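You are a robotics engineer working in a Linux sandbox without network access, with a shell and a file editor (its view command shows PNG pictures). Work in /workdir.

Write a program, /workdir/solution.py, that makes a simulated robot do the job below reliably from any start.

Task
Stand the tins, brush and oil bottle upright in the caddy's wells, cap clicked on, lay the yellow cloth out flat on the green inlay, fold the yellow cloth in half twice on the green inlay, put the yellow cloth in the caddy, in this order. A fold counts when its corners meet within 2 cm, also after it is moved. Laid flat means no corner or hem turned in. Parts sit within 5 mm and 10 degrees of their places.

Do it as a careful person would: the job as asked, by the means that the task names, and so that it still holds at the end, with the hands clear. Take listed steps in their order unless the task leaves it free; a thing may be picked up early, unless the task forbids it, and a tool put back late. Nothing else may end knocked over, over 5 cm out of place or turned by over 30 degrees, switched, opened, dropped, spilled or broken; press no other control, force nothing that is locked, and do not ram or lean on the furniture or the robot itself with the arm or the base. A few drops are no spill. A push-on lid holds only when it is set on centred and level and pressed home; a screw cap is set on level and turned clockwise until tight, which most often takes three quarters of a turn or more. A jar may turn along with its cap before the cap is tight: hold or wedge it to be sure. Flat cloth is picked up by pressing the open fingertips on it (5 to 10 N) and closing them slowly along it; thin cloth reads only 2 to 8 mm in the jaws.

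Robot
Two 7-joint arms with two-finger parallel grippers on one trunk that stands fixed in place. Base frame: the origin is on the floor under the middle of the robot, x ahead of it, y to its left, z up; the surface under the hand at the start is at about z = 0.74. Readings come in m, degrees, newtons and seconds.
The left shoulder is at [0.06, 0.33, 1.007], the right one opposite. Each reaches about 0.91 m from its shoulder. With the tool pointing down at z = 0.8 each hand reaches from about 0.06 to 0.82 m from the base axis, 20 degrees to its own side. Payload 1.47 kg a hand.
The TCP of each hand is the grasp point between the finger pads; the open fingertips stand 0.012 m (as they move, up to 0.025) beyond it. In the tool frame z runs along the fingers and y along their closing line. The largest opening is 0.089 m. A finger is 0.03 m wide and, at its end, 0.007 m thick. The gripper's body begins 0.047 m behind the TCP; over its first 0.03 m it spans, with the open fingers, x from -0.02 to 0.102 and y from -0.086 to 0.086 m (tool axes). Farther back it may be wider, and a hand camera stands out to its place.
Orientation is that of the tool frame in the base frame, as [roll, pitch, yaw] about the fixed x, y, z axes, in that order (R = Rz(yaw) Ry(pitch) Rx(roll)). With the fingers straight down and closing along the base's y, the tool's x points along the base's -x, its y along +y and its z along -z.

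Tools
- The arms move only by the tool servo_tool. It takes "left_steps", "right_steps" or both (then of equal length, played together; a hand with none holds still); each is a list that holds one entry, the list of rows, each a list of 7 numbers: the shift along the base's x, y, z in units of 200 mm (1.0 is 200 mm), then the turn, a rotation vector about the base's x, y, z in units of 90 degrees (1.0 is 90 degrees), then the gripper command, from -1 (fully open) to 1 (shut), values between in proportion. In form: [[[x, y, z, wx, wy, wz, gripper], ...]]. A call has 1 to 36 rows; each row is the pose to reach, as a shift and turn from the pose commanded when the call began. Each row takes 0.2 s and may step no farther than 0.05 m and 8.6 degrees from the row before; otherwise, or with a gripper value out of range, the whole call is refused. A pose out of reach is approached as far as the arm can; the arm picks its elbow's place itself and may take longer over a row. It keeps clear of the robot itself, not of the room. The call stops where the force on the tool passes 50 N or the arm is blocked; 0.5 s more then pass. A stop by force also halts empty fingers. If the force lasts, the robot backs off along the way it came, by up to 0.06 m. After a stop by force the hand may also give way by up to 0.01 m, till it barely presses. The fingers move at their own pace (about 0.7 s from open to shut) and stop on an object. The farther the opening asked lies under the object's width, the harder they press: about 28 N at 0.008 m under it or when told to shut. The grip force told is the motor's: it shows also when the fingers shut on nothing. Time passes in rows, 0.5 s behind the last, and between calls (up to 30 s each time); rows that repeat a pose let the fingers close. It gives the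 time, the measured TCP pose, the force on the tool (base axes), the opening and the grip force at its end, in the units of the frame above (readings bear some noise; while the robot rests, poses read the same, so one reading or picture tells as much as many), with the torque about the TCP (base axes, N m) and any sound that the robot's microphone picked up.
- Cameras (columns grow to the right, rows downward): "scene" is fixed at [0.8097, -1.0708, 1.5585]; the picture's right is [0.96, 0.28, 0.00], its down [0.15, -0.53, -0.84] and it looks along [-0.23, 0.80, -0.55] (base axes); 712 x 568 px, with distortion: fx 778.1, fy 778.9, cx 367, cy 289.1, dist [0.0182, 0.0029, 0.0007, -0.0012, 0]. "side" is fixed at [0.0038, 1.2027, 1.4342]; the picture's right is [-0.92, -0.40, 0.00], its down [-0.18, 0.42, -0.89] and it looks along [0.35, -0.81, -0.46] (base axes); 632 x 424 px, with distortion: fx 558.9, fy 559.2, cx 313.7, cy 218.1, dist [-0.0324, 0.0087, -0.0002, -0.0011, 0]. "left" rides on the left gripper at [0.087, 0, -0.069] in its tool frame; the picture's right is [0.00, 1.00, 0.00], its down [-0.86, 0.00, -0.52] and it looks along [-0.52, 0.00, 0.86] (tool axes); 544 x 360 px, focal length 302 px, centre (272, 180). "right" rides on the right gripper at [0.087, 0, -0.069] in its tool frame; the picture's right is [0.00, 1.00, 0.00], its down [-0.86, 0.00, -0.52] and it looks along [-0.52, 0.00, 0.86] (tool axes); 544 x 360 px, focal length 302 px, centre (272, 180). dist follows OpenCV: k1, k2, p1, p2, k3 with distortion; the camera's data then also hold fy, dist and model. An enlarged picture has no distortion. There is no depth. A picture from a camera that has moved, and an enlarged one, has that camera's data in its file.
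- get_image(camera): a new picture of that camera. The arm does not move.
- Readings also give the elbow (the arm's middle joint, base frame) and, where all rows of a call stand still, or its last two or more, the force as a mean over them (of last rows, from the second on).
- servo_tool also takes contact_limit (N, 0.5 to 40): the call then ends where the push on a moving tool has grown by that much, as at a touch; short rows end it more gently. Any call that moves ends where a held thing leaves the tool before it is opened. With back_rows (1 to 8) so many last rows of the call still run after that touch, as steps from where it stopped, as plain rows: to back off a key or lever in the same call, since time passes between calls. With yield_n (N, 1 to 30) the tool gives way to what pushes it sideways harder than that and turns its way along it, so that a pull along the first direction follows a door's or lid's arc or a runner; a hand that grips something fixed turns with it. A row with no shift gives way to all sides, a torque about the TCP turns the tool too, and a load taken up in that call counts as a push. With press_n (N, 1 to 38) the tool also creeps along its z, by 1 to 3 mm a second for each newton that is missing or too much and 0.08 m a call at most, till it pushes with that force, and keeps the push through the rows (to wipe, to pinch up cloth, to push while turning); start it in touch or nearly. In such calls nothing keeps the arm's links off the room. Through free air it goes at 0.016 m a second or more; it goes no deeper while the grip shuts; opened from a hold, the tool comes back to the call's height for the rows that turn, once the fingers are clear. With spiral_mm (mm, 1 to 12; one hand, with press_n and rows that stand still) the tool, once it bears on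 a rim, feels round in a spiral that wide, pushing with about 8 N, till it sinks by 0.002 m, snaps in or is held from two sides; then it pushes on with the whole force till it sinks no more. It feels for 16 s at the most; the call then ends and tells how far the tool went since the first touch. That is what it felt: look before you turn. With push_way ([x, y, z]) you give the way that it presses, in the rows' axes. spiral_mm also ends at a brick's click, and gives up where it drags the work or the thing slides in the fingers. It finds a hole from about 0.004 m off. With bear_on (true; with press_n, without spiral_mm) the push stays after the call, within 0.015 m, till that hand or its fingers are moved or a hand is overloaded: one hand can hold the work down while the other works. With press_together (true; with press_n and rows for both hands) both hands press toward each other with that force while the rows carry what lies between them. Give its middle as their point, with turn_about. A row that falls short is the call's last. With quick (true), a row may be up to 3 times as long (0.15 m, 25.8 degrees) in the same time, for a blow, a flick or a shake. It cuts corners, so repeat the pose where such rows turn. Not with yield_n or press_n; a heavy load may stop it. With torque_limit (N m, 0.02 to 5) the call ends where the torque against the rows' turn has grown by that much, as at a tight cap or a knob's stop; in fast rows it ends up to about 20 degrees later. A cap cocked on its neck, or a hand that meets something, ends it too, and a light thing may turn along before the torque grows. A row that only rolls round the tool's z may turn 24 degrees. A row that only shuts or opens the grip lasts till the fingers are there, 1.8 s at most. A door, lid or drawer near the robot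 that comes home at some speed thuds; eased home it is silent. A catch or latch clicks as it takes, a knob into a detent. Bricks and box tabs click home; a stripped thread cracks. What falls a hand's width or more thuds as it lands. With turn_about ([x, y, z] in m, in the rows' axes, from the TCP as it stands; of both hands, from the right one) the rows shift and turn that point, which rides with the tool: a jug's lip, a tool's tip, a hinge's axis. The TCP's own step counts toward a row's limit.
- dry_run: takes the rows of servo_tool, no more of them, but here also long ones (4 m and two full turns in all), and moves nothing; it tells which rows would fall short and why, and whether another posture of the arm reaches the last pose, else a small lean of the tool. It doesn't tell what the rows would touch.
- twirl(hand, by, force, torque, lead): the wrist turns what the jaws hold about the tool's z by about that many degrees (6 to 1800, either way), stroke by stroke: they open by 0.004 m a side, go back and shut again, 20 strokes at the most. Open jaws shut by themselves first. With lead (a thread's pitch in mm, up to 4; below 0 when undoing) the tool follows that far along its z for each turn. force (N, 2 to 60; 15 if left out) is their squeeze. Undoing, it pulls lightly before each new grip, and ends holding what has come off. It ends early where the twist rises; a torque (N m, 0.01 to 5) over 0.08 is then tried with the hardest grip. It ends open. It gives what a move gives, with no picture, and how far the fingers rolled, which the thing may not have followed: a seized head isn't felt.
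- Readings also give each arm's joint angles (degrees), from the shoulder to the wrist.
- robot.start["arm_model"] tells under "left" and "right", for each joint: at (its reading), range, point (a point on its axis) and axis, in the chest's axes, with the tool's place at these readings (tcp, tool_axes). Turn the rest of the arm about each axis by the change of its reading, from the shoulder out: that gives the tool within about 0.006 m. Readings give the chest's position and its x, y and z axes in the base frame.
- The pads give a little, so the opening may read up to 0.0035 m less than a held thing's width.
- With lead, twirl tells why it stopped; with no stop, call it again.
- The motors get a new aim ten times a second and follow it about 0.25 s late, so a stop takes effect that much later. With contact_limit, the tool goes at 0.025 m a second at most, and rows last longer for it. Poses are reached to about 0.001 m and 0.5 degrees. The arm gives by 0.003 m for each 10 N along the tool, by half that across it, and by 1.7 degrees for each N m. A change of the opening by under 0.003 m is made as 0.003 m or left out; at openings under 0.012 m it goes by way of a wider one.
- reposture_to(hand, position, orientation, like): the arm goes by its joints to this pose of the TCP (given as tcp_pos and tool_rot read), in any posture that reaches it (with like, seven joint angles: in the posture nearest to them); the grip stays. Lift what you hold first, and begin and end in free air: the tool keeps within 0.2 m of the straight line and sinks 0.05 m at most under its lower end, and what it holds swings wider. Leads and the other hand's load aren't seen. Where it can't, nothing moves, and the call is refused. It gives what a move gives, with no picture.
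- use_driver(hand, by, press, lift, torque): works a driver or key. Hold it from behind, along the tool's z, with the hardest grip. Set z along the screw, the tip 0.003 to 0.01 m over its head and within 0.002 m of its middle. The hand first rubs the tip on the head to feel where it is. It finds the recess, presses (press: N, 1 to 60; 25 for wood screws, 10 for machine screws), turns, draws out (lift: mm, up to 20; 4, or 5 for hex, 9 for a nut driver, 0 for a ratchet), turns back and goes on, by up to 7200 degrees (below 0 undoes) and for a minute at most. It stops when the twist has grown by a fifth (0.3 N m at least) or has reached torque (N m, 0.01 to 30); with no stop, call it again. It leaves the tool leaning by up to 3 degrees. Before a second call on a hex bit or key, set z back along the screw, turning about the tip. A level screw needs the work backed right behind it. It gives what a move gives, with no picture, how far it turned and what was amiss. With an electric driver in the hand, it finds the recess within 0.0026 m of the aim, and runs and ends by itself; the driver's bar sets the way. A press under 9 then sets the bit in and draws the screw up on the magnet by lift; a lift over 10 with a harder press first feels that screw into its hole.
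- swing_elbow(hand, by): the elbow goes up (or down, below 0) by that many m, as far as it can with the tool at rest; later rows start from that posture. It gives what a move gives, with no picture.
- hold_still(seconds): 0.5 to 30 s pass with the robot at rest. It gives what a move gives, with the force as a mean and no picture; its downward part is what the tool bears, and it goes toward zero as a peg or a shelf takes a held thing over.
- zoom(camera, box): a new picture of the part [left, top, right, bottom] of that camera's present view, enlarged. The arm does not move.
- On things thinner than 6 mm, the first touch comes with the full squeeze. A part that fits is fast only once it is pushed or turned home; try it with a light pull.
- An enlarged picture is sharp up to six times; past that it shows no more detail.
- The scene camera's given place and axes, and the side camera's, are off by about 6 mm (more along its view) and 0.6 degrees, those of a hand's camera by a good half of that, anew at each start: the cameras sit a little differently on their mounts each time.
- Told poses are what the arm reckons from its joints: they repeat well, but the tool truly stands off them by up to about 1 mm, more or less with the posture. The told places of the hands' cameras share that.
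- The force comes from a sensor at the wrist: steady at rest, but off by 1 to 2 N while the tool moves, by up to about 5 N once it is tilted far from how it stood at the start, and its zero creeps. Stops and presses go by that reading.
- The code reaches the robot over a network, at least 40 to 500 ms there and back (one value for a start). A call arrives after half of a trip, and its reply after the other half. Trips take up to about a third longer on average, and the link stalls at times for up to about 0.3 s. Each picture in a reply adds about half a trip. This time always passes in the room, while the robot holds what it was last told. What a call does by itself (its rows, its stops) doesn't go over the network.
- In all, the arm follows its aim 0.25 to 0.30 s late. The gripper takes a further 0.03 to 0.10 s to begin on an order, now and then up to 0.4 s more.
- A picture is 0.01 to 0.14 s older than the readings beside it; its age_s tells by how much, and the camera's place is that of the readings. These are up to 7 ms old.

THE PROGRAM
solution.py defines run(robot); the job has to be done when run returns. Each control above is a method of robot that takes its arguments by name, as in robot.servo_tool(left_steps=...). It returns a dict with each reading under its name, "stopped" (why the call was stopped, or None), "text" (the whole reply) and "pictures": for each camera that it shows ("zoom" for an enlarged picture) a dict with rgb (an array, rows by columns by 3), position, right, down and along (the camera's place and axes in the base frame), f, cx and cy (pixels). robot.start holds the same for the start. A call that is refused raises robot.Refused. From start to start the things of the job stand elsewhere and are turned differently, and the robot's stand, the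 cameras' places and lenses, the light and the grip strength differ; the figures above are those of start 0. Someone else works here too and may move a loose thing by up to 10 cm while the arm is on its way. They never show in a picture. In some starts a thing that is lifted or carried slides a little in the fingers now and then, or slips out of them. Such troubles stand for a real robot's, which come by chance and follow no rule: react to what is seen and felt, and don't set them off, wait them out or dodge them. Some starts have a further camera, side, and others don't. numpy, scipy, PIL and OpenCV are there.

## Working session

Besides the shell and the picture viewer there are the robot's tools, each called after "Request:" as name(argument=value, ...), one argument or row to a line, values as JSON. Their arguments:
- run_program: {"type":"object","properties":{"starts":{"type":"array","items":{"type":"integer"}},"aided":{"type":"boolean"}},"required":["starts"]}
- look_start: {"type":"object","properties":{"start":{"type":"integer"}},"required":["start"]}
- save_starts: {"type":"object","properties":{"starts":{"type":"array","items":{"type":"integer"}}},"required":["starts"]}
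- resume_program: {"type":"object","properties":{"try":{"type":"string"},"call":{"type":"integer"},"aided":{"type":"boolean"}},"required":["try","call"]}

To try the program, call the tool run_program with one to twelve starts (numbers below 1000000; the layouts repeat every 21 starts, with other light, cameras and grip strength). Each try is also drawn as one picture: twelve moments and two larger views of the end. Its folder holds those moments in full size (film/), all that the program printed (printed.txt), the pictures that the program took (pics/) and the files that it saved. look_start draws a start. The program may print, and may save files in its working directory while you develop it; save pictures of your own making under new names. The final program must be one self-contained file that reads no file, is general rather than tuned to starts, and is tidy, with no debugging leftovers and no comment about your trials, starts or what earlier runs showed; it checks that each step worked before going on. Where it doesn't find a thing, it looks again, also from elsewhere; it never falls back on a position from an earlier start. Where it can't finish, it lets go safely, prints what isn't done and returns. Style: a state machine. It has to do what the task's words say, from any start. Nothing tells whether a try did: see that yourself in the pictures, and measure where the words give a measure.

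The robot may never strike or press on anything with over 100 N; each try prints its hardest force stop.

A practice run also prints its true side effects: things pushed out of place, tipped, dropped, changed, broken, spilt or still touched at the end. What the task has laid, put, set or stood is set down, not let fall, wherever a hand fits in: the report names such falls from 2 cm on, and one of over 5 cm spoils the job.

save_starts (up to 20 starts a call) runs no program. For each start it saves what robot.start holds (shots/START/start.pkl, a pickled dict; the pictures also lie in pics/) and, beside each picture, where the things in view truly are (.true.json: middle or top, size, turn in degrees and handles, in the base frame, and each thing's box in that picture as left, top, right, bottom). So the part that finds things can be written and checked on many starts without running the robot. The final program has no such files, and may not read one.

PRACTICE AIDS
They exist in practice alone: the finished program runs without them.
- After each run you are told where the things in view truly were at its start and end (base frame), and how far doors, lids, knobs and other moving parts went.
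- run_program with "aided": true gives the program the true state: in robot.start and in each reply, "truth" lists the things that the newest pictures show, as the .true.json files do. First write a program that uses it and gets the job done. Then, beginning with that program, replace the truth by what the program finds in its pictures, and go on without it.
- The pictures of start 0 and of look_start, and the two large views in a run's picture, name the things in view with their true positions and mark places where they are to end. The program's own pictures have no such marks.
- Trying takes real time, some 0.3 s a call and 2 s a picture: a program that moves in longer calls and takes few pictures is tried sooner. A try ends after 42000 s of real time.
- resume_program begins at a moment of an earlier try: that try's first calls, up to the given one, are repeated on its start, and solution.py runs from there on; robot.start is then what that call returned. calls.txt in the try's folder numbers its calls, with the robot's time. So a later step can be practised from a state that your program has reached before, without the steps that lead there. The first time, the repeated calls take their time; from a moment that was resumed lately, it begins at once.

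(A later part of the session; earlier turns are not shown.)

```bash
cd /workdir && ls && wc -l src/* && ls runs | tail -15
```

```text
dev
pics
runs
shots
solution.py
src
start0
   350 src/10_motion.py
   210 src/20_camera.py
    80 src/30_edges.py
   157 src/40_shapes.py
   158 src/50_room.py
   123 src/55_scout.py
   125 src/60_grips.py
   277 src/65_stower.py
   214 src/70_cloth.py
   305 src/75_pincher.py
   365 src/80_folder.py
   253 src/90_job.py
  2617 total
121_start15
121_start19
121_start9
122_start100
122_start101
122_start102
122_start82
122_start88
122_start93
122_start94
122_start95
122_start96
122_start97
122_start98
122_start99
```

```bash
cd /workdir && cat src/90_job.py
```

```text
# ----------------------------------------------------------------------------
# The job, as a state machine: each state does one step, checks it and names the next state
# ----------------------------------------------------------------------------

class Job:
    SETBACKS, CLOTH_SETBACKS, TAKES, ROUNDS = 14, 40, 16, 80
    PATIENCE = 38000
    SLANTS = ((0, -15, -30), (-15, -30, 0), (15, 0, -30))
    BITES = (0.023, 0.02, 0.016)
    MISFIT = {1: 0.016, 2: 0.015}
    RISE = 0.015

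    def __init__(self, robot):
        self.arms, self.room = Arms(robot), Room()
        self.scout = Scout(self.arms, Eyes(self.arms), self.room)
        self.stower, self.folder = Stower(self.scout), Folder(self.scout)
        self.setbacks, self.takes, self.tries = (collections.Counter() for _ in range(3))
        self.part = self.held = self.sheet = None
        self.clicked = self.was_flat = self.done = False
        self.folds = self.rounds = self.ledge = 0
        self.unflat = []
        self.began = time.monotonic()

    def run(self):
        state = self.get_ready
        while state:
            log('=====', state.__name__, self.part and self.part.name, _N[0])  #DBG
            self.tries[state] += 1
            try:
                state = state()
            except (Trouble, ValueError) as trouble:
                state = self.recover(state, trouble)

    def recover(self, state, trouble):
        """Empties the hands and takes the job up again by looking, unless this step has failed too often."""
        print(f"Setback: {trouble}")
        log('TROUBLE', trouble)  #DBG
        self.setbacks.update((self.part, state))
        try:
            for hand in HANDS:
                self.arms.unlock(hand)
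            if self.stower.holds():
                self.stower.put_back()
            elif self.stower.route:
                self.stower.let_go()
            elif self.folder.inlay:
                self.folder.bring_back()
            self.arms.part()
        except Trouble as more:
            print(f"Setback: {more}")
        if self.setbacks[self.part] > (self.SETBACKS if self.part else self.CLOTH_SETBACKS):
            return self.finish
        if self.room.caddy is None:
            return self.get_ready
        if self.part:
            return self.search_part
        return self.look_at_cloth if self.folder.inlay else self.find_inlay

    def get_ready(self):
        self.scout.travel({"left": Scout.PARKED["left"], "right": viewing((0.5, -0.27, self.room.table), 0.48, 90)})
        self.scout.measure_caddy()
        return self.next_part

    # The tins, the brush, the bottle and its cap

    def next_part(self):
        self.part = next((shape for shape in PARTS if shape not in self.room.stowed), None)
        if self.part is None:
            return self.find_inlay
        return self.locate_part if self.part in self.room.places else self.search_part

    def search_part(self):
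        self.stower.survey(self.part)
        return self.locate_part

    def locate_part(self):
        guess = self.room.places[self.part][0]
        if not self.stower.locate(self.part, self.SLANTS[self.setbacks[self.part] % 3]):
            self.room.misses[self.part].append(guess)
            raise Trouble(f"the {self.part.name} or a thing near it is not where it was seen")
        (centre, axis), goal = self.room.places[self.part], self.room.goal(self.part)
        return self.check_part if norm(centre - goal[0]) < 0.004 and axis[2] > 0.98 else self.take_part

    def take_part(self):
        self.takes[self.part] += 1
        if self.takes[self.part] > self.TAKES:
            return self.finish
        if not self.stower.plan(self.part):
            return self.free_part
        self.held = self.stower.pick(self.part)
        return self.carry_part

    def free_part(self):
        self.stower.nudge(self.part)
        return self.search_part

    def carry_part(self):
        self.stower.carry(self.part)
        self.held = self.stower.regard_held(self.part, self.held)
        return self.put_part

    def put_part(self):
        goal = self.stower.route.goal
        self.stower.put(self.part, self.held, goal)
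        return self.locate_part if self.room.caddy.over_tray(goal[0]) else self.check_part

    def check_part(self):
        if not self.stower.is_home(self.part):
            self.scout.measure_caddy()
            if not self.stower.is_home(self.part, (-25, 20)):
                raise Trouble(f"the {self.part.name} does not stand in its place")
        if self.part is CAP and not self.clicked:
            return self.click_cap
        self.room.stowed.append(self.part)
        return self.next_part

    def click_cap(self):
        self.clicked = self.stower.press_cap()
        if not self.clicked:
            raise Trouble("the cap was not heard to click")
        return self.check_part

    # The cloth

    def find_inlay(self):
        self.scout.park("right")
        self.scout.calibrate_left()
        self.folder.find_inlay()
        return self.look_at_cloth

    def look_at_cloth(self):
        """Checks the last step on the cloth, and goes back as far as is needed if it did not work."""
        sheet = self.sheet = self.folder.look()
        while self.folds and sheet.misfit(self.folds) > self.MISFIT[self.folds]:
            self.folds -= 1
        if self.rounds > self.ROUNDS or time.monotonic() - self.began > self.PATIENCE:
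            return self.finish
        if self.folds == 1 and self.tries[self.fold_cloth_again] > 2 or self.tries[self.stow_cloth] > 5:
            self.folds = 0
        if self.folds == 2 and self.room.caddy.over_tray(at(sheet.middle, 0)):
            return self.check_cloth
        if self.folds == 2:
            return self.stow_cloth if self.tries[self.press_cloth] else self.press_cloth
        return self.fold_cloth_again if self.folds == 1 else self.judge_cloth

    def judge_cloth(self):
        """What the unfolded cloth needs to lie flat and square on the inlay."""
        sheet, overhang = self.sheet, self.folder.inlay.overhang(self.sheet.border)
        laid_out = sheet.area > 0.96 * LONG * SHORT and sheet.length() > sheet.width()
        if not self.tries[self.settle_cloth] and (overhang[0] > 0.018 or laid_out and overhang.max() > 0.002):
            return self.settle_cloth
        self.was_flat &= sheet.area > 0.85 * LONG * SHORT
        if laid_out and overhang.max() < 0.008:
            creased = self.folder.creased
            if sheet.flat:
                self.was_flat, self.unflat = True, []
            prepared = creased["far"] or self.setbacks[self.crease_cloth] > 5
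            if prepared and self.was_flat and sheet.foldable and self.tries[self.fold_cloth] < 4:
                return self.square_cloth if abs(sheet.skew) > 0.003 and self.tries[self.square_cloth] < 2 else self.fold_cloth
            if not creased["near"] and max(sheet.shortfalls()[2:4]) < 0.008 and self.tries[self.crease_cloth] < 2:
                return self.crease_cloth
        return self.spread_cloth

    def spread_cloth(self):
        """Lays the cloth out anew: by two corners, by a hem that keeps standing up,
        or by one corner where it lies doubled or gets no more open."""
        self.rounds += 1
        self.tries.clear()
        self.unflat.append(self.sheet)
        areas = [sheet.area / (LONG * SHORT) for sheet in self.unflat]
        stuck = len(areas) > 3 and np.ptp(areas[-3:]) < 0.04 and areas[-1] < 0.92
        if stuck or self.sheet.doubled or len(areas) > 10:
            self.unflat = []
            self.folder.shake_out(self.sheet)
        elif sum(sheet.hemmed for sheet in self.unflat[-4:]) == 4 and areas[-1] > areas[-2]:
            self.unflat = []
            self.folder.unhem(self.sheet)
        else:
            self.folder.spread(self.sheet)
        return self.look_at_cloth

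    def settle_cloth(self):
        self.folder.settle(self.sheet)
        return self.look_at_cloth

    def crease_cloth(self):
        self.folder.crease(self.sheet)
        return self.look_at_cloth

    def square_cloth(self):
        self.folder.square(self.sheet)
        return self.look_at_cloth

    def pinch_force(self, state):
        """A light press, under which the layers stay together; a firmer one each time that it has not held."""
        self.rounds += self.tries[state] > 1
        return min(3 + 1.5 * self.tries[state], 10)

    def fold_cloth(self):
        self.folds = 1
        self.folder.fold_first(self.sheet, self.pinch_force(self.fold_cloth) + 1)
        return self.look_at_cloth

    def fold_cloth_again(self):
        """Folds it with the flatter corners on top, unless corners stand up too far to meet."""
        right, left = self.folder.rises(self.sheet, 0)
        if max(right, left) > self.RISE:
            self.folds = 0
            return self.spread_cloth
        self.folds = 2
        self.folder.fold_second(self.sheet, 1 if left < right else -1, self.pinch_force(self.fold_cloth_again))
        return self.look_at_cloth

    def press_cloth(self):
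        self.folder.press_corners(self.sheet)
        return self.look_at_cloth

    def stow_cloth(self):
        self.scout.park("left")
        if not self.scout.caddy_stands(self.folder.view_tray()):
            self.scout.measure_caddy()
            return self.look_at_cloth
        tries = self.tries[self.stow_cloth]
        taken = self.folder.stow(self.sheet, self.BITES[tries % 3], 4 + self.pinch_force(self.stow_cloth) / 4, tries < 4)
        return self.check_cloth if taken else self.look_at_cloth

    def check_cloth(self):
        self.sheet, self.ledge = self.folder.in_tray()
        fits = self.sheet is not None and self.sheet.misfit(2, 0.01) < self.MISFIT[2]
        if fits and self.ledge > 0.009 and self.tries[self.smooth_cloth] < 3:
            return self.smooth_cloth
        self.done = fits and self.ledge < 0.0135
        self.folds = 0
        return self.finish if self.done else self.look_at_cloth

    def smooth_cloth(self):
        self.folder.smooth(self.sheet, self.ledge, 1.5 + 2.5 * self.tries[self.smooth_cloth])
        return self.check_cloth

    def finish(self):
        """Clears the hands and tells what is left undone."""
        with contextlib.suppress(Trouble):
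            self.scout.park(*HANDS)
        undone = [f"the {shape.name} is not in its place" for shape in PARTS if shape not in self.room.stowed]
        undone += ["the cloth is not folded and in the caddy"] * (not self.done)
        print("Not done: " + "; ".join(undone) + "." if undone else "The job is done.")


def run(robot):
    truth0(robot)  #DBG
    Job(robot).run()
```

```bash
cd /workdir && cat src/70_cloth.py src/75_pincher.py
```

```text
# ----------------------------------------------------------------------------
# Seeing the inlay and the cloth
# ----------------------------------------------------------------------------

LONG, SHORT = 0.412, 0.297
FARTHEST = 0.858
Corner = collections.namedtuple("Corner", "tip sides sharp")


def cloth_coloured(rgb):
    r, g, b, _ = shares(rgb)
    return (r - b > 0.22) & (r > g) & (r - g < 0.25)


class Inlay:
    """The green inlay: its corner nearest to the robot's right, and the lane on it that is free of other things."""

    def __init__(self, near, right, left, others):
        self.near, self.right, self.left, self.others = near, right, left, others

    @classmethod
    def find(cls, view, table):
        plan = Plan((0.15, -0.5), (1.1, 0.7), 0.002)
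        points = plan.points(table)
        seen = view.sees(points)
        green, yellow = (view.sample(view.colours[name], points) > 0.5 for name in ("green", "yellow"))
        found = pieces(opened(closed(green, 3), 4), 15000)
        if not found:
            return None
        edges = []
        for mask, valid in ((found[0], seen & ~yellow), (found[0].T, (seen & ~yellow).T)):
            first, lines = mask.argmax(0), np.arange(mask.shape[1])
            bordered = (first > 5) & valid[first - 5, lines]
            if bordered.sum() < 40:
                return None
            edges.append(np.percentile(first[bordered], 15) - 1.5)
        near, right = plan.place(edges)
        ahead, aside = points[..., 0] - near, points[..., 1] - right
        lane = (ahead > 0.01) & (ahead < 0.5) & (aside > SHORT) & (aside < 0.6)
        others = opened(lane & seen & ~found[0] & ~closed(yellow, 3), 6)
        return cls(near, right, points[others][:, 1].min(initial=right + 0.6), points[::6, ::6][others[::6, ::6]] + 0.012 * UP)

    def middle(self, span):
        """The y along which a cloth of this width is laid: well onto the inlay, as far as the right arm reaches."""
        handy = np.sqrt((FARTHEST - 0.015) ** 2 - (self.near + LONG - SHOULDER["right"][0]) ** 2) + SHOULDER["right"][1]
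        return min(np.clip(handy, self.right + 0.02, self.right + 0.05) + span / 2, (self.right + self.left) / 2)

    def overhang(self, points):
        """How far points lie beyond the lane's near, right and left border."""
        return np.array([self.near - points[:, 0].min(), self.right - points[:, 1].min(), points[:, 1].max() - self.left])

    def clearance(self, centres, radii):
        return gap_between((centres, radii), (self.others, np.full(len(self.others), 0.026))) if len(self.others) else 1.0


class Sheet:
    """The cloth as it is seen from above: its outline on the table, and the corners of that outline."""

    def __init__(self, plan, mask, whole):
        self.plan, self.mask, self.whole = plan, mask, whole
        self.area = mask.sum() * plan.cell ** 2
        self.middle = plan.place(np.argwhere(mask).mean(0))
        border = ndimage.gaussian_filter1d(plan.place(outline(mask)), 1.5, axis=0, mode="wrap")
        run = np.concatenate([[0], np.cumsum(np.linalg.norm(np.roll(border, -1, 0) - border, axis=1))])
        marks = np.arange(0, run[-1], 0.001)
        self.border = np.stack([np.interp(marks, run[:-1], c, period=run[-1]) for c in border.T], 1)

    @classmethod
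    def find(cls, views, plan, level):
        """The largest yellow patch; each picture fills in what those before it do not show."""
        picture, seen = np.zeros((*plan.shape, 3), np.uint8), np.zeros(plan.shape, bool)
        for view in views:
            laid, valid = plan.lay(view, level)
            picture[valid & ~seen] = np.clip(laid * (view.grey.mean() / view.grey), 0, 255)[valid & ~seen]
            seen |= valid
        found = pieces(opened(cloth_coloured(picture) & seen, 1), 0.006 / plan.cell ** 2)
        if not found:
            return None
        mask = ndimage.binary_fill_holes(found[0])
        return cls(plan, mask, not (mask & ~ndimage.binary_erosion(seen, iterations=5)).any())

    def corners(self):
        """The outline's outward bends; `sharp` (0 to 1) tells how much each is like one of the cloth's own."""
        border, found = self.border, []
        back, on = np.roll(border, 18, 0) - border, np.roll(border, -18, 0) - border
        cosine = (back * on).sum(1) / np.linalg.norm(back, axis=1) / np.linalg.norm(on, axis=1)
        outer = self.plan.value(self.mask, border + (back + on) / 3) > 0.5
        peaks = (cosine == ndimage.maximum_filter1d(cosine, 25, mode="wrap")) & (cosine > -0.88) & outer
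        for k in np.flatnonzero(peaks):
            runs = [border[(k + s * np.arange(5, 27)) % len(border)] for s in (-1, 1)]
            sides = np.array([unit(run[11:].mean(0) - run[:11].mean(0)) for run in runs])
            normals = np.array([across(side) for side in sides])
            feet = np.array([run.mean(0) for run in runs])
            tip = np.linalg.lstsq(normals, (normals * feet).sum(1), rcond=None)[0]
            angle = np.degrees(np.arccos(np.clip(sides[0] @ sides[1], -1, 1)))
            blunt = np.linalg.norm(border - tip, axis=1).min()
            sharp = ramp(angle, 120, 100) * ramp(angle, 20, 70) * ramp(blunt, 0.009, 0.004)
            found.append(self.squared(Corner(tip if blunt < 0.004 else border[k], sides, float(sharp))))
        return found

    def squared(self, corner):
        """A corner of the nearly open cloth that is only rounded off, taken as if it were whole."""
        k = np.argmin(np.linalg.norm(self.quad - corner.tip, axis=1))
        if corner.sharp < 0.8 and self.nearly_open and norm(self.quad[k] - corner.tip) < 0.019:
            return Corner(self.quad[k], np.array([unit(self.quad[(k + s) % 4] - self.quad[k]) for s in (-1, 1)]), 0.8)
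        return corner

    def box(self):
        """The corners of the smallest rectangle round the outline: near right, near left, far left, far right."""
        points = cv2.boxPoints(cv2.minAreaRect((1000 * self.border).astype(np.float32))) / 1000
        return np.array(sorted(points, key=lambda p: (225 + 45 - azimuth(p - points.mean(0))) % 360), float)

    def quad(self):
        """Like the box, but with each side laid along the outline."""
        sides = []
        for a, b in zip(self.box, np.roll(self.box, -1, 0)):
            share = (self.border - a) @ (b - a) / norm(b - a) ** 2
            depth = np.abs((self.border - a) @ across(unit(b - a)))
            points = self.border[(np.abs(share - 0.5) < 0.43) & (depth < 0.045)]
            if len(points) < 500 * norm(b - a):
                return self.box
            fit = cv2.fitLine((1000 * points).astype(np.float32), cv2.DIST_HUBER, 1.5, 0.01, 0.001).ravel()
            sides.append((*across(fit[:2]), across(fit[:2]) @ fit[2:] / 1000))
        return np.array([np.linalg.solve(pair[:, :2], pair[:, 2]) for pair in np.stack([np.roll(sides, 1, 0), sides], 1)])

    def point(self, ahead, aside):
        """A point by its shares of the way from the near side to the far one, and from the right to the left."""
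        return np.array([(1 - ahead) * (1 - aside), (1 - ahead) * aside, ahead * aside, ahead * (1 - aside)]) @ self.quad

    def length(self, aside=0.5):
        return norm(self.point(1, aside) - self.point(0, aside))

    def width(self, ahead=0.5):
        return norm(self.point(ahead, 1) - self.point(ahead, 0))

    def off_outline(self, xy):
        return float(np.linalg.norm(self.border - xy, axis=1).min())

    @property
    def nearly_open(self):
        return self.area > max(0.76 * LONG * SHORT, 0.93 * self.length() * self.width())

    def shortfalls(self):
        """How much is missing of the whole cloth's length and width, and at its corners beyond a mere curl."""
        return ([LONG - self.length(aside) for aside in (0.2, 0.8)] + [SHORT - self.width(ahead) for ahead in (0.3, 0.7)]
                + [self.off_outline(corner) - 0.005 for corner in self.quad])

    @property
    def flat(self):
        return self.area > 0.97 * LONG * SHORT and max(self.shortfalls()) < 0.0105

    @property
    def foldable(self):
        """Whether it is flat but for far corners that stand up, which the first fold draws out again."""
        shortfalls = self.shortfalls()
        return self.area > 0.97 * LONG * SHORT and max(shortfalls[:6]) < 0.0105 and max(shortfalls[6:]) < 0.02

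    @property
    def hemmed(self):
        """Whether it lies open but for a narrow hem that is turned in along a long side."""
        return self.area > 0.9 * LONG * SHORT and min(self.shortfalls()[2:4]) > 0.008

    @property
    def skew(self):
        """How far the far side stands to the left of the near one."""
        return (self.point(1, 0.5) - self.point(0, 0.5)) @ unit(self.point(0.5, 1) - self.point(0.5, 0))

    @property
    def doubled(self):
        """Whether it lies folded in even layers, which a pinch at its border would take together."""
        size = sorted((self.length(), self.width()))
        halves = np.array([(LONG / 2, SHORT), (SHORT / 2, LONG), (SHORT / 2, LONG / 2)])
        return self.area > 0.88 * np.prod(size) and np.abs(halves - size).max(1).min() < 0.025

    @property
    def spine(self):
        """The middle of the twice folded cloth's long side that lies ahead or to the right, and the way from it inward."""
        ends = [(0.5, 0), (0.5, 1)] if self.length() > self.width() else [(1, 0.5), (0, 0.5)]
        return self.point(*ends[0]), unit(self.point(*ends[1]) - self.point(*ends[0]))

    def misfit(self, folds, hidden=0.0):
        """How far apart the corners are after one or two folds, by how much the cloth's size is off what is due.
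        So much of its length and width may be hidden."""
        lengths, widths = ([side(share) for share in (0.1, 0.9)] for side in (self.length, self.width))
        if folds == 2 and lengths < widths:
            lengths, widths = widths, lengths
        length, width = LONG / 2 + 0.003, SHORT if folds == 1 else SHORT / 2 + 0.003
        along, aside = (max(0, max(sizes) - due, due - hidden - min(sizes)) for sizes, due in ((lengths, length), (widths, width)))
        return np.hypot(2 * along, folds * aside) + (self.area < 0.93 * (length - hidden) * (width - hidden))

    def left_corner(self, far):
        """The near or far left corner, with the ways from it along the left side and inward."""
        corner = self.point(far, 1)
        return corner, unit(self.point(1 - far, 1) - corner), unit(self.point(far, 0) - corner)

    def ledge(self, view, level, far):
        """How far the top layer stands back from the left side at a corner; its edge shows as a step in brightness."""
        corner, along, inward = self.left_corner(far)
        light = np.log(view.rgb[..., :2].astype(np.float32).sum(-1) + 1)
        runs, depths, steps = np.arange(0.012, 0.075, 0.001)[:, None], np.arange(0, 0.042, 0.0005), []
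        for slope in np.arange(-0.16, 0.09, 0.02):
            points = corner + runs[..., None] * along + (depths + slope * runs)[..., None] * inward
            rise = ndimage.gaussian_filter1d(view.sample(light, np.insert(points, 2, level, axis=-1)), 1.6, axis=1, order=1)
            rise -= ndimage.gaussian_filter1d(np.clip(rise, -0.01, 0.01), 8, axis=1)
            rise = np.percentile(rise, 35, axis=0) * (np.minimum(depths - 0.001, depths + slope * runs.max()) > 0.004)
            steps.append((rise.max(), depths[rise.argmax()]))
        step, depth = max(steps)
        log('   LEDGE', round(200 * step, 2), round(1000 * depth, 1))  #DBG
        return depth if step > 0.006 else 0.0


# ----------------------------------------------------------------------------
# Looking at the cloth, pinching it and letting it go
# ----------------------------------------------------------------------------

# Where the cloth is pinched, the azimuth along which the jaws had best close, and from how wide.
# With `inward` the fingers have to lean that way, so that they bear on the cloth's very edge.
Pinch = collections.namedtuple("Pinch", "point way opening inward", defaults=[None])
DOWN = [0, 0, -1]


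def pinching(pinch, level, face, lean):
    """The pose whose fingertips rest on both sides of the pinch's point."""
    q = pose((0, 0, 0), face, lean, pinch.opening)
    heel = -PAD * np.clip(lean / 8, -1, 1)
    q[:3] = at(pinch.point, level) - axes(q) @ [heel, 0, tip_length(pinch.opening)]
    q[:2] -= 0.008 * np.clip(lean / 15, -1, 1) * heading(face)
    return q


def swept_spheres(q):
    """The hand, with the points that its fingertips pass as they shut."""
    centres, radii = hand_spheres(q)
    swept = tip_of(q) + np.array(list(itertools.product((-PAD, PAD), np.linspace(-q[6] / 2, q[6] / 2, 9), [0]))) @ axes(q).T
    return np.vstack([centres, swept]), np.pad(radii, (0, len(swept)))


def resting(hand, q, level, by=(0.0, 0.0), opening=0.0):
    """The pose with its tips shifted, and its lowest point at a level."""
    q = moved(by_tip(hand, at(tip_of(q)[:2] + by, level + 0.003), q[3], q[4:6]), opening=opening)
    return moved(q, UP * (level - lowest(q)))


class Hold:
    """The poses in which both hands have the cloth, to be carried about as one."""

    def __init__(self, poses, table):
        self.poses, self.table = poses, table
        left, right = (tip_of(poses[h])[:2] for h in HANDS)
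        self.middle, self.span, self.line = (left + right) / 2, norm(left - right), 90 + wrap(azimuth(left - right) - 90)

    def at(self, xy, height, line=90.0, back=0.0):
        """The poses with their middle over xy, the left hand at the azimuth `line` from the right one,
        and the fingers leaned back toward the cloth that they draw."""
        turn = line - self.line
        spin, half = turning(np.radians(turn) * UP)[:2, :2], heading(line) * self.span / 2
        return {h: by_tip(h, at(xy + SIDE[h] * half, self.table + height), q[3] + turn, spin @ q[4:6] + back * heading(line + 90))
                for h, q in self.poses.items()}

    def straighten(self, xy, height):
        """Takes as much lean out of the hands as they can do without, side by side over xy."""
        leaning = self.poses
        for share in np.linspace(0, 1, 5):
            self.poses = {h: pose(q, q[3], share * q[4:6], q[6]) for h, q in leaning.items()}
            if arms_gap(*self.at(xy, height).values()) > 0.03:
                break

    def lifting(self, xy, height):
        """The stations that lift the cloth and turn it on the way to xy, till the hands stand abreast."""
        first = min(height, 0.15)
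        return [self.at(self.middle + share * (xy - self.middle), first + share * (height - first),
                        self.line + share * (90 - self.line)) for share in np.linspace(0, 1, 6)]


class Pincher:
    def __init__(self, scout):
        self.scout, self.arms, self.eyes, self.room = scout, scout.arms, scout.eyes, scout.room
        self.inlay = None

    def overview(self, xy):
        view = self.scout.view_of("left", at(xy, self.room.table), 0.48, (0, -8, -16, -24), (0,))
        if view is None:
            raise Trouble("the left hand cannot look at the inlay")
        return view

    def find_inlay(self):
        for x, y in ((-0.09, 0.3), (-0.15, 0.2), (0.0, 0.35)):
            self.inlay = Inlay.find(self.overview(self.room.caddy.top[:2] + (x, y)), self.room.table)
            if self.inlay:
                caddy = self.room.caddy
                self.inlay.right = max(self.inlay.right, *(caddy.point(*caddy.HALF * (s, 1))[1] + 0.005 for s in (-1, 1)))
                log('   inlay', self.inlay.near, self.inlay.right, self.inlay.left, len(self.inlay.others), self.room.caddy.top, self.room.caddy.yaw, self.eyes.correction['left'].tolist())  #DBG
                return
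        raise Trouble("the inlay was not found")

    def look(self):
        """The cloth as it lies now, from as many places as it takes to see all of it."""
        inlay, level = self.inlay, self.room.table + 0.002
        plan = Plan((inlay.near - 0.1, inlay.right - 0.3), (inlay.near + 0.62, inlay.right + 0.6), 0.001)
        spots = np.array([(0.17, 0.18), (0.05, 0.18), (0.3, 0.18), (0.2, -0.02), (0.2, 0.38)]) + (inlay.near, inlay.right)
        self.scout.travel({"left": viewing(at(spots[0], level), 0.48), "right": Scout.PARKED["right"]})
        views = []
        for spot in spots:
            views.append(self.overview(spot))
            sheet = Sheet.find(views, plan, level)
            if sheet and sheet.whole:
                break
        if sheet is None:
            raise Trouble("the cloth was not found")
        if len(views) == 1:
            low, high = sheet.border.min(0) - 0.015, sheet.border.max(0) + 0.015
            views.insert(0, self.eyes.zoom("left", views[0], np.array([at(low, level), at(high, level)])))
            sheet = Sheet.find(views, plan, level) or sheet
        logsheet(self, sheet, views)  #DBG
        return sheet

    def rise(self, hand, sheet, spot, outward):
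        """How high the cloth's border stands up near a spot: seen from low over the other side,
        it seems to lie the farther out, the higher it stands."""
        point = at(spot, self.floor(sheet.middle) + 0.002)
        self.scout.park(*(h for h in HANDS if h != hand))
        view = self.scout.view_of(hand, point, 0.36, (62, 54), azimuth(-outward) + np.array([0, 15, -15]))
        seen = view and Sheet.find([view], sheet.plan, point[2])
        keep('low', [bare(v) for v in (view, self.eyes.zoom(hand, view, point + 0.06 * np.vstack([np.eye(3), -np.eye(3)])))] if view else [], (spot, outward))  #DBG
        self.scout.park(hand)
        if not seen:
            raise Trouble("the cloth was not seen from low down")
        low, steep = ((s.border[np.abs((s.border - spot) @ across(outward)) < 0.035] @ outward).max() for s in (seen, sheet))
        ray = point - view.position
        logrise((low - steep) / (ray[:2] @ outward / -ray[2] - 0.25), spot, point[2], view)  #DBG
        return (low - steep) / (ray[:2] @ outward / -ray[2] - 0.25)

    def rises(self, sheet, ahead):
        """How high the cloth's right and left border stand up, at a share of the way ahead."""
        spots = [sheet.point(ahead, aside) for aside in (0, 1)]
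        return [self.rise(hand, sheet, spot, unit(spot - sheet.point(ahead, 0.5))) for hand, spot in zip(HANDS, spots)]

    def trails(self):
        """Whether the scene camera shows cloth at the table's edge."""
        inlay, view = self.inlay, self.eyes.look("scene")
        strip = Plan((inlay.near - 0.05, inlay.right - 0.02), (inlay.near + 0.005, inlay.left + 0.02), 0.004)
        return cloth_coloured(strip.lay(view, self.room.table)[0] * (view.grey.mean() / view.grey)).sum() > 12

    def floor(self, xy):
        """The height of what the cloth lies on."""
        return self.room.caddy.tray()[2] if self.room.caddy.over_tray(at(xy, 0)) else self.room.table

    def wrists_clear(self, poses):
        return all(norm(q[4:6]) < 50 and self.room.clearance(*wrist_spheres(h, q)) > 0.01 for h, q in poses.items())

    def stances(self, hand, pinch, turn=0.0, offs=(0,)):
        """Poses for a pinch with their costs, cheapest first; the hand has to be free to turn on by `turn`."""
        found, out, level = [], outward(hand, pinch.point), self.floor(pinch.point)
        for off, side in itertools.product(offs, (90, -90)):
            face = out + wrap(pinch.way + off + side - out)
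            for lean in range(-24, 49, 6):
                q = pinching(pinch, level, face, lean)
                if pinch.inward is not None and q[4:6] @ pinch.inward < 11:
                    continue
                if abs(face - out) < 160 and abs(face + turn - out) < 155 and in_reach(hand, q) and self.wrists_clear({hand: q}):
                    centres, radii = swept_spheres(moved(q, 0.004 * UP))
                    if min(self.room.clearance(centres, radii), self.inlay.clearance(centres, radii)) > 0.0035:
                        found.append((abs(off) / 25 + abs(lean) / 30 + (lean / 40) ** 2 + abs(face + turn / 2 - out) / 300, q))
        return sorted(found, key=lambda f: f[0])[:30]

    def holds_for(self, pinches, xy, height, offs=(0,)):
        """The handiest holds at two pinches, {hand: pinch}, that can be lifted to over xy: [(cost, hold)]."""
        turn = wrap(90 - azimuth(pinches["left"].point - pinches["right"].point))
        options = [[(cost, q, arm_spheres(h, q)) for cost, q in self.stances(h, pinches[h], turn, offs)] for h in HANDS]
        found = []
        for (a, left, first), (b, right, second) in sorted(itertools.product(*options), key=lambda o: o[0][0] + o[1][0])[:150]:
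            hold = Hold({"left": left, "right": right}, self.room.table)
            gap = gap_between(first, second)
            if gap > 0.015 and all(abs(left[3] - h.poses["left"][3]) + abs(right[3] - h.poses["right"][3]) > 40 for _, h in found):
                gap = min([gap] + [arms_gap(*poses.values()) for poses in hold.lifting(xy, height)])
                found += [(a + b + 20 * max(0, 0.04 - gap), hold)] * (gap > 0.01)
            if len(found) == 3:
                break
        return found

    def least_gap(self, way):
        rows = self.arms.rows(by_hand(way), 0.025, 12)
        return min(map(arms_gap, rows["left"], rows["right"])) if len(rows) == 2 else 1.0

    def approach(self, poses, onward=()):
        """Brings the hands to just over poses, each from its own side, if the arms can go there and onward."""
        over = {h: moved(q, 0.03 * UP) for h, q in poses.items()}
        aside = {h: drawn_in(h, moved(q, (-0.04, 0.1 * SIDE[h], 0.1))) for h, q in over.items()}
        ways = [self.scout.way_to(over, via=via) for via in (None, aside)]
        for gap, way in sorted(((self.least_gap(way), way) for way in ways), key=lambda w: -min(round(w[0], 2), 0.04)):
            log('   way gap', round(gap, 3), len(way))  #DBG
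            if gap > 0.01 and self.arms.can_follow(by_hand(way + [poses, *onward])):
                self.arms.go(by_hand(way))
                return True
        return False

    def load(self, hand):
        """The force on a hand, and the torque about its fingertips."""
        q, force = self.arms.pose(hand), self.arms.force(hand)
        return np.array([force, self.arms.read(hand, "ft_torque") - np.cross(tip_of(q) - q[:3], force)])

    def press(self, poses, force):
        """Comes down from just over poses and presses on the cloth, rocking each hand until both of its
        fingertips bear alike. Returns the reading that stands for the force."""
        arms = self.arms
        arms.go({h: [moved(q, 0.013 * UP)] for h, q in poses.items()}, step=0.012)
        idle = {h: self.load(h) for h in poses}
        reading = float(np.clip(force + np.mean([load[0, 2] for load in idle.values()]), 2, 30))
        rock = {h: np.zeros(7) for h in poses}
        arms.move({h: [moved(q, 0.005 * UP)] for h, q in poses.items()})
        for _ in range(7):
            arms.move({h: [arms.pose(h) + rock[h]] * 4 for h in poses}, press_n=reading, push_way=DOWN)
            even = True
            for h, q in poses.items():
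                push, torque = self.load(h) - idle[h]
                line, lever = unit(axes(q)[:2, 1]), q[6] / 2 + 0.0035
                uneven = across(torque) @ line / (force * lever)
                rock[h][4:6] = line * np.clip(uneven, -1, 1) * 0.9
                even &= push[2] > 0.6 * force and (abs(uneven) < 0.15 or q[6] == 0)
                log('   press', h, round(push[2], 1), round(uneven, 2), arms.pose(h)[4:6].round(2))  #DBG
            if even:
                break
        return reading

    def holds(self, hand):
        return 0.0007 < self.arms.width(hand) < 0.02 and self.arms.opening[hand] < 0.001

    def tighten(self, hands):
        """Shuts the jaws once more where the cloth has given way and left them slack."""
        arms = self.arms
        for _ in range(3):
            slack = [h for h in hands if arms.read(h, "finger_force") < 16]
            if slack:
                log('   SLACK', [(arms.width(h), float(arms.read(h, "finger_force"))) for h in slack])  #DBG
                arms.move({h: [moved(arms.pose(h), opening=opening) for opening in (0.007, 0.0, 0.0)] for h in slack})

    def nip(self, poses, force):
        """Presses the open fingertips on the cloth and shuts them slowly. Returns the reading that stands for the force."""
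        arms = self.arms
        reading = self.press(poses, force)
        arms.move({h: [moved(arms.pose(h), opening=share * q[6]) for share in (*np.linspace(1, 0, 9), 0, 0)]
                   for h, q in poses.items()}, press_n=reading, push_way=DOWN)
        self.tighten(poses)
        log('   NIP', force, [arms.width(h) for h in poses])  #DBG
        return reading

    def scoop(self, hand, q, inward, force):
        """Sweeps the cloth's edge toward the inner finger, which stays still, and squeezes it only once the
        fingertips are off the table, so that the layers do not slide on each other."""
        arms = self.arms
        reading = self.press({hand: q}, force)
        arms.move({hand: [moved(arms.pose(hand), at(inward, 0) * (q[6] - opening) / 2, opening=opening)
                          for opening in (*np.linspace(q[6], 0.014, 7), 0.014, 0.014)]}, press_n=reading, push_way=DOWN)
        raised = moved(arms.pose(hand), 0.008 * UP)
        arms.move({hand: [raised] + [moved(raised, opening=0.0)] * 2})
        self.tighten([hand])
        log('   SCOOP', arms.width(hand))  #DBG

    def unpinch(self, poses, reading):
        """Opens the pressing fingertips again, which draws the cloth out flat, and lifts them off it."""
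        arms = self.arms
        arms.move({h: [moved(arms.pose(h), opening=share * q[6]) for share in (0.25, 0.5, 0.75, 1, 1, 1)]
                   for h, q in poses.items()}, press_n=reading, push_way=DOWN)
        arms.move({h: [moved(arms.pose(h), 0.008 * UP)] for h in poses})

    def lift(self, hands, height):
        """Lifts the pinched cloth a little and tells whether all hands hold it."""
        arms = self.arms
        arms.move({h: [arms.pose(h)] * 3 for h in hands}, press_n=3, push_way=DOWN)
        arms.go({h: [moved(arms.pose(h), share * height * UP) for share in (0.4, 1)] for h in hands})
        log('   PINCH', 0.0, [arms.width(h) for h in hands], [arms.pose(h)[3:].round(3).tolist() for h in hands])  #DBG
        return all(self.holds(h) for h in hands)

    def pinch(self, poses, force, lift=0.025):
        self.nip(poses, force)
        return self.lift(poses, lift)

    def carry(self, stations, **options):
        self.arms.go(by_hand(stations), **options)
        if not all(self.holds(h) for h in stations[0]):
            raise Trouble("the cloth has slipped out")

    def lowered(self, poses, height):
        return {h: resting(h, q, self.room.table + height) for h, q in poses.items()}

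    def let_go(self, hands, level, stroke=(0.0, 0.0)):
        """Opens the jaws, strokes the pinched bit down with their tips at a level, and lifts them."""
        arms, ways = self.arms, {}
        for h in hands:
            q = arms.pose(h)
            height = max(level, lowest(q)) if arms.force(h)[2] > 8 else level
            way = [resting(h, q, height, share * np.array(stroke), 0.02) for share in (0.33, 0.67, 1)]
            ways[h] = way + [moved(way[-1], 0.05 * UP)]
        arms.move({h: [moved(arms.pose(h), opening=0.014)] for h in hands})
        arms.move(ways)

    def set_down(self, hands=HANDS):
        """Lowers what the hands hold onto the inlay, where they are, and lets go."""
        self.arms.move(by_hand([self.lowered({h: self.arms.pose(h) for h in hands}, 0.012)]), step=0.02, contact_limit=8)
        self.let_go(hands, min(lowest(self.arms.pose(h)) for h in hands))

    def bring_back(self):
        """Draws cloth that one hand or both still hold over the inlay and sets it down there."""
        arms, inlay = self.arms, self.inlay
        hands = [h for h in HANDS if self.holds(h)]
        if hands:
            if len(hands) == 1:
                self.scout.park(*(h for h in HANDS if h not in hands))
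            middle = np.mean([tip_of(arms.pose(h)) for h in hands], axis=0)
            spot = np.array([inlay.near + 0.28, inlay.middle(SHORT), self.room.table + 0.09])
            lift = UP * max(0, spot[2] - middle[2])
            arms.move({h: [by_tip(h, tip_of(arms.pose(h)) + by, arms.pose(h)[3], arms.pose(h)[4:6]) for by in (lift, spot - middle)]
                       for h in hands}, step=0.03)
            self.set_down(hands)
```

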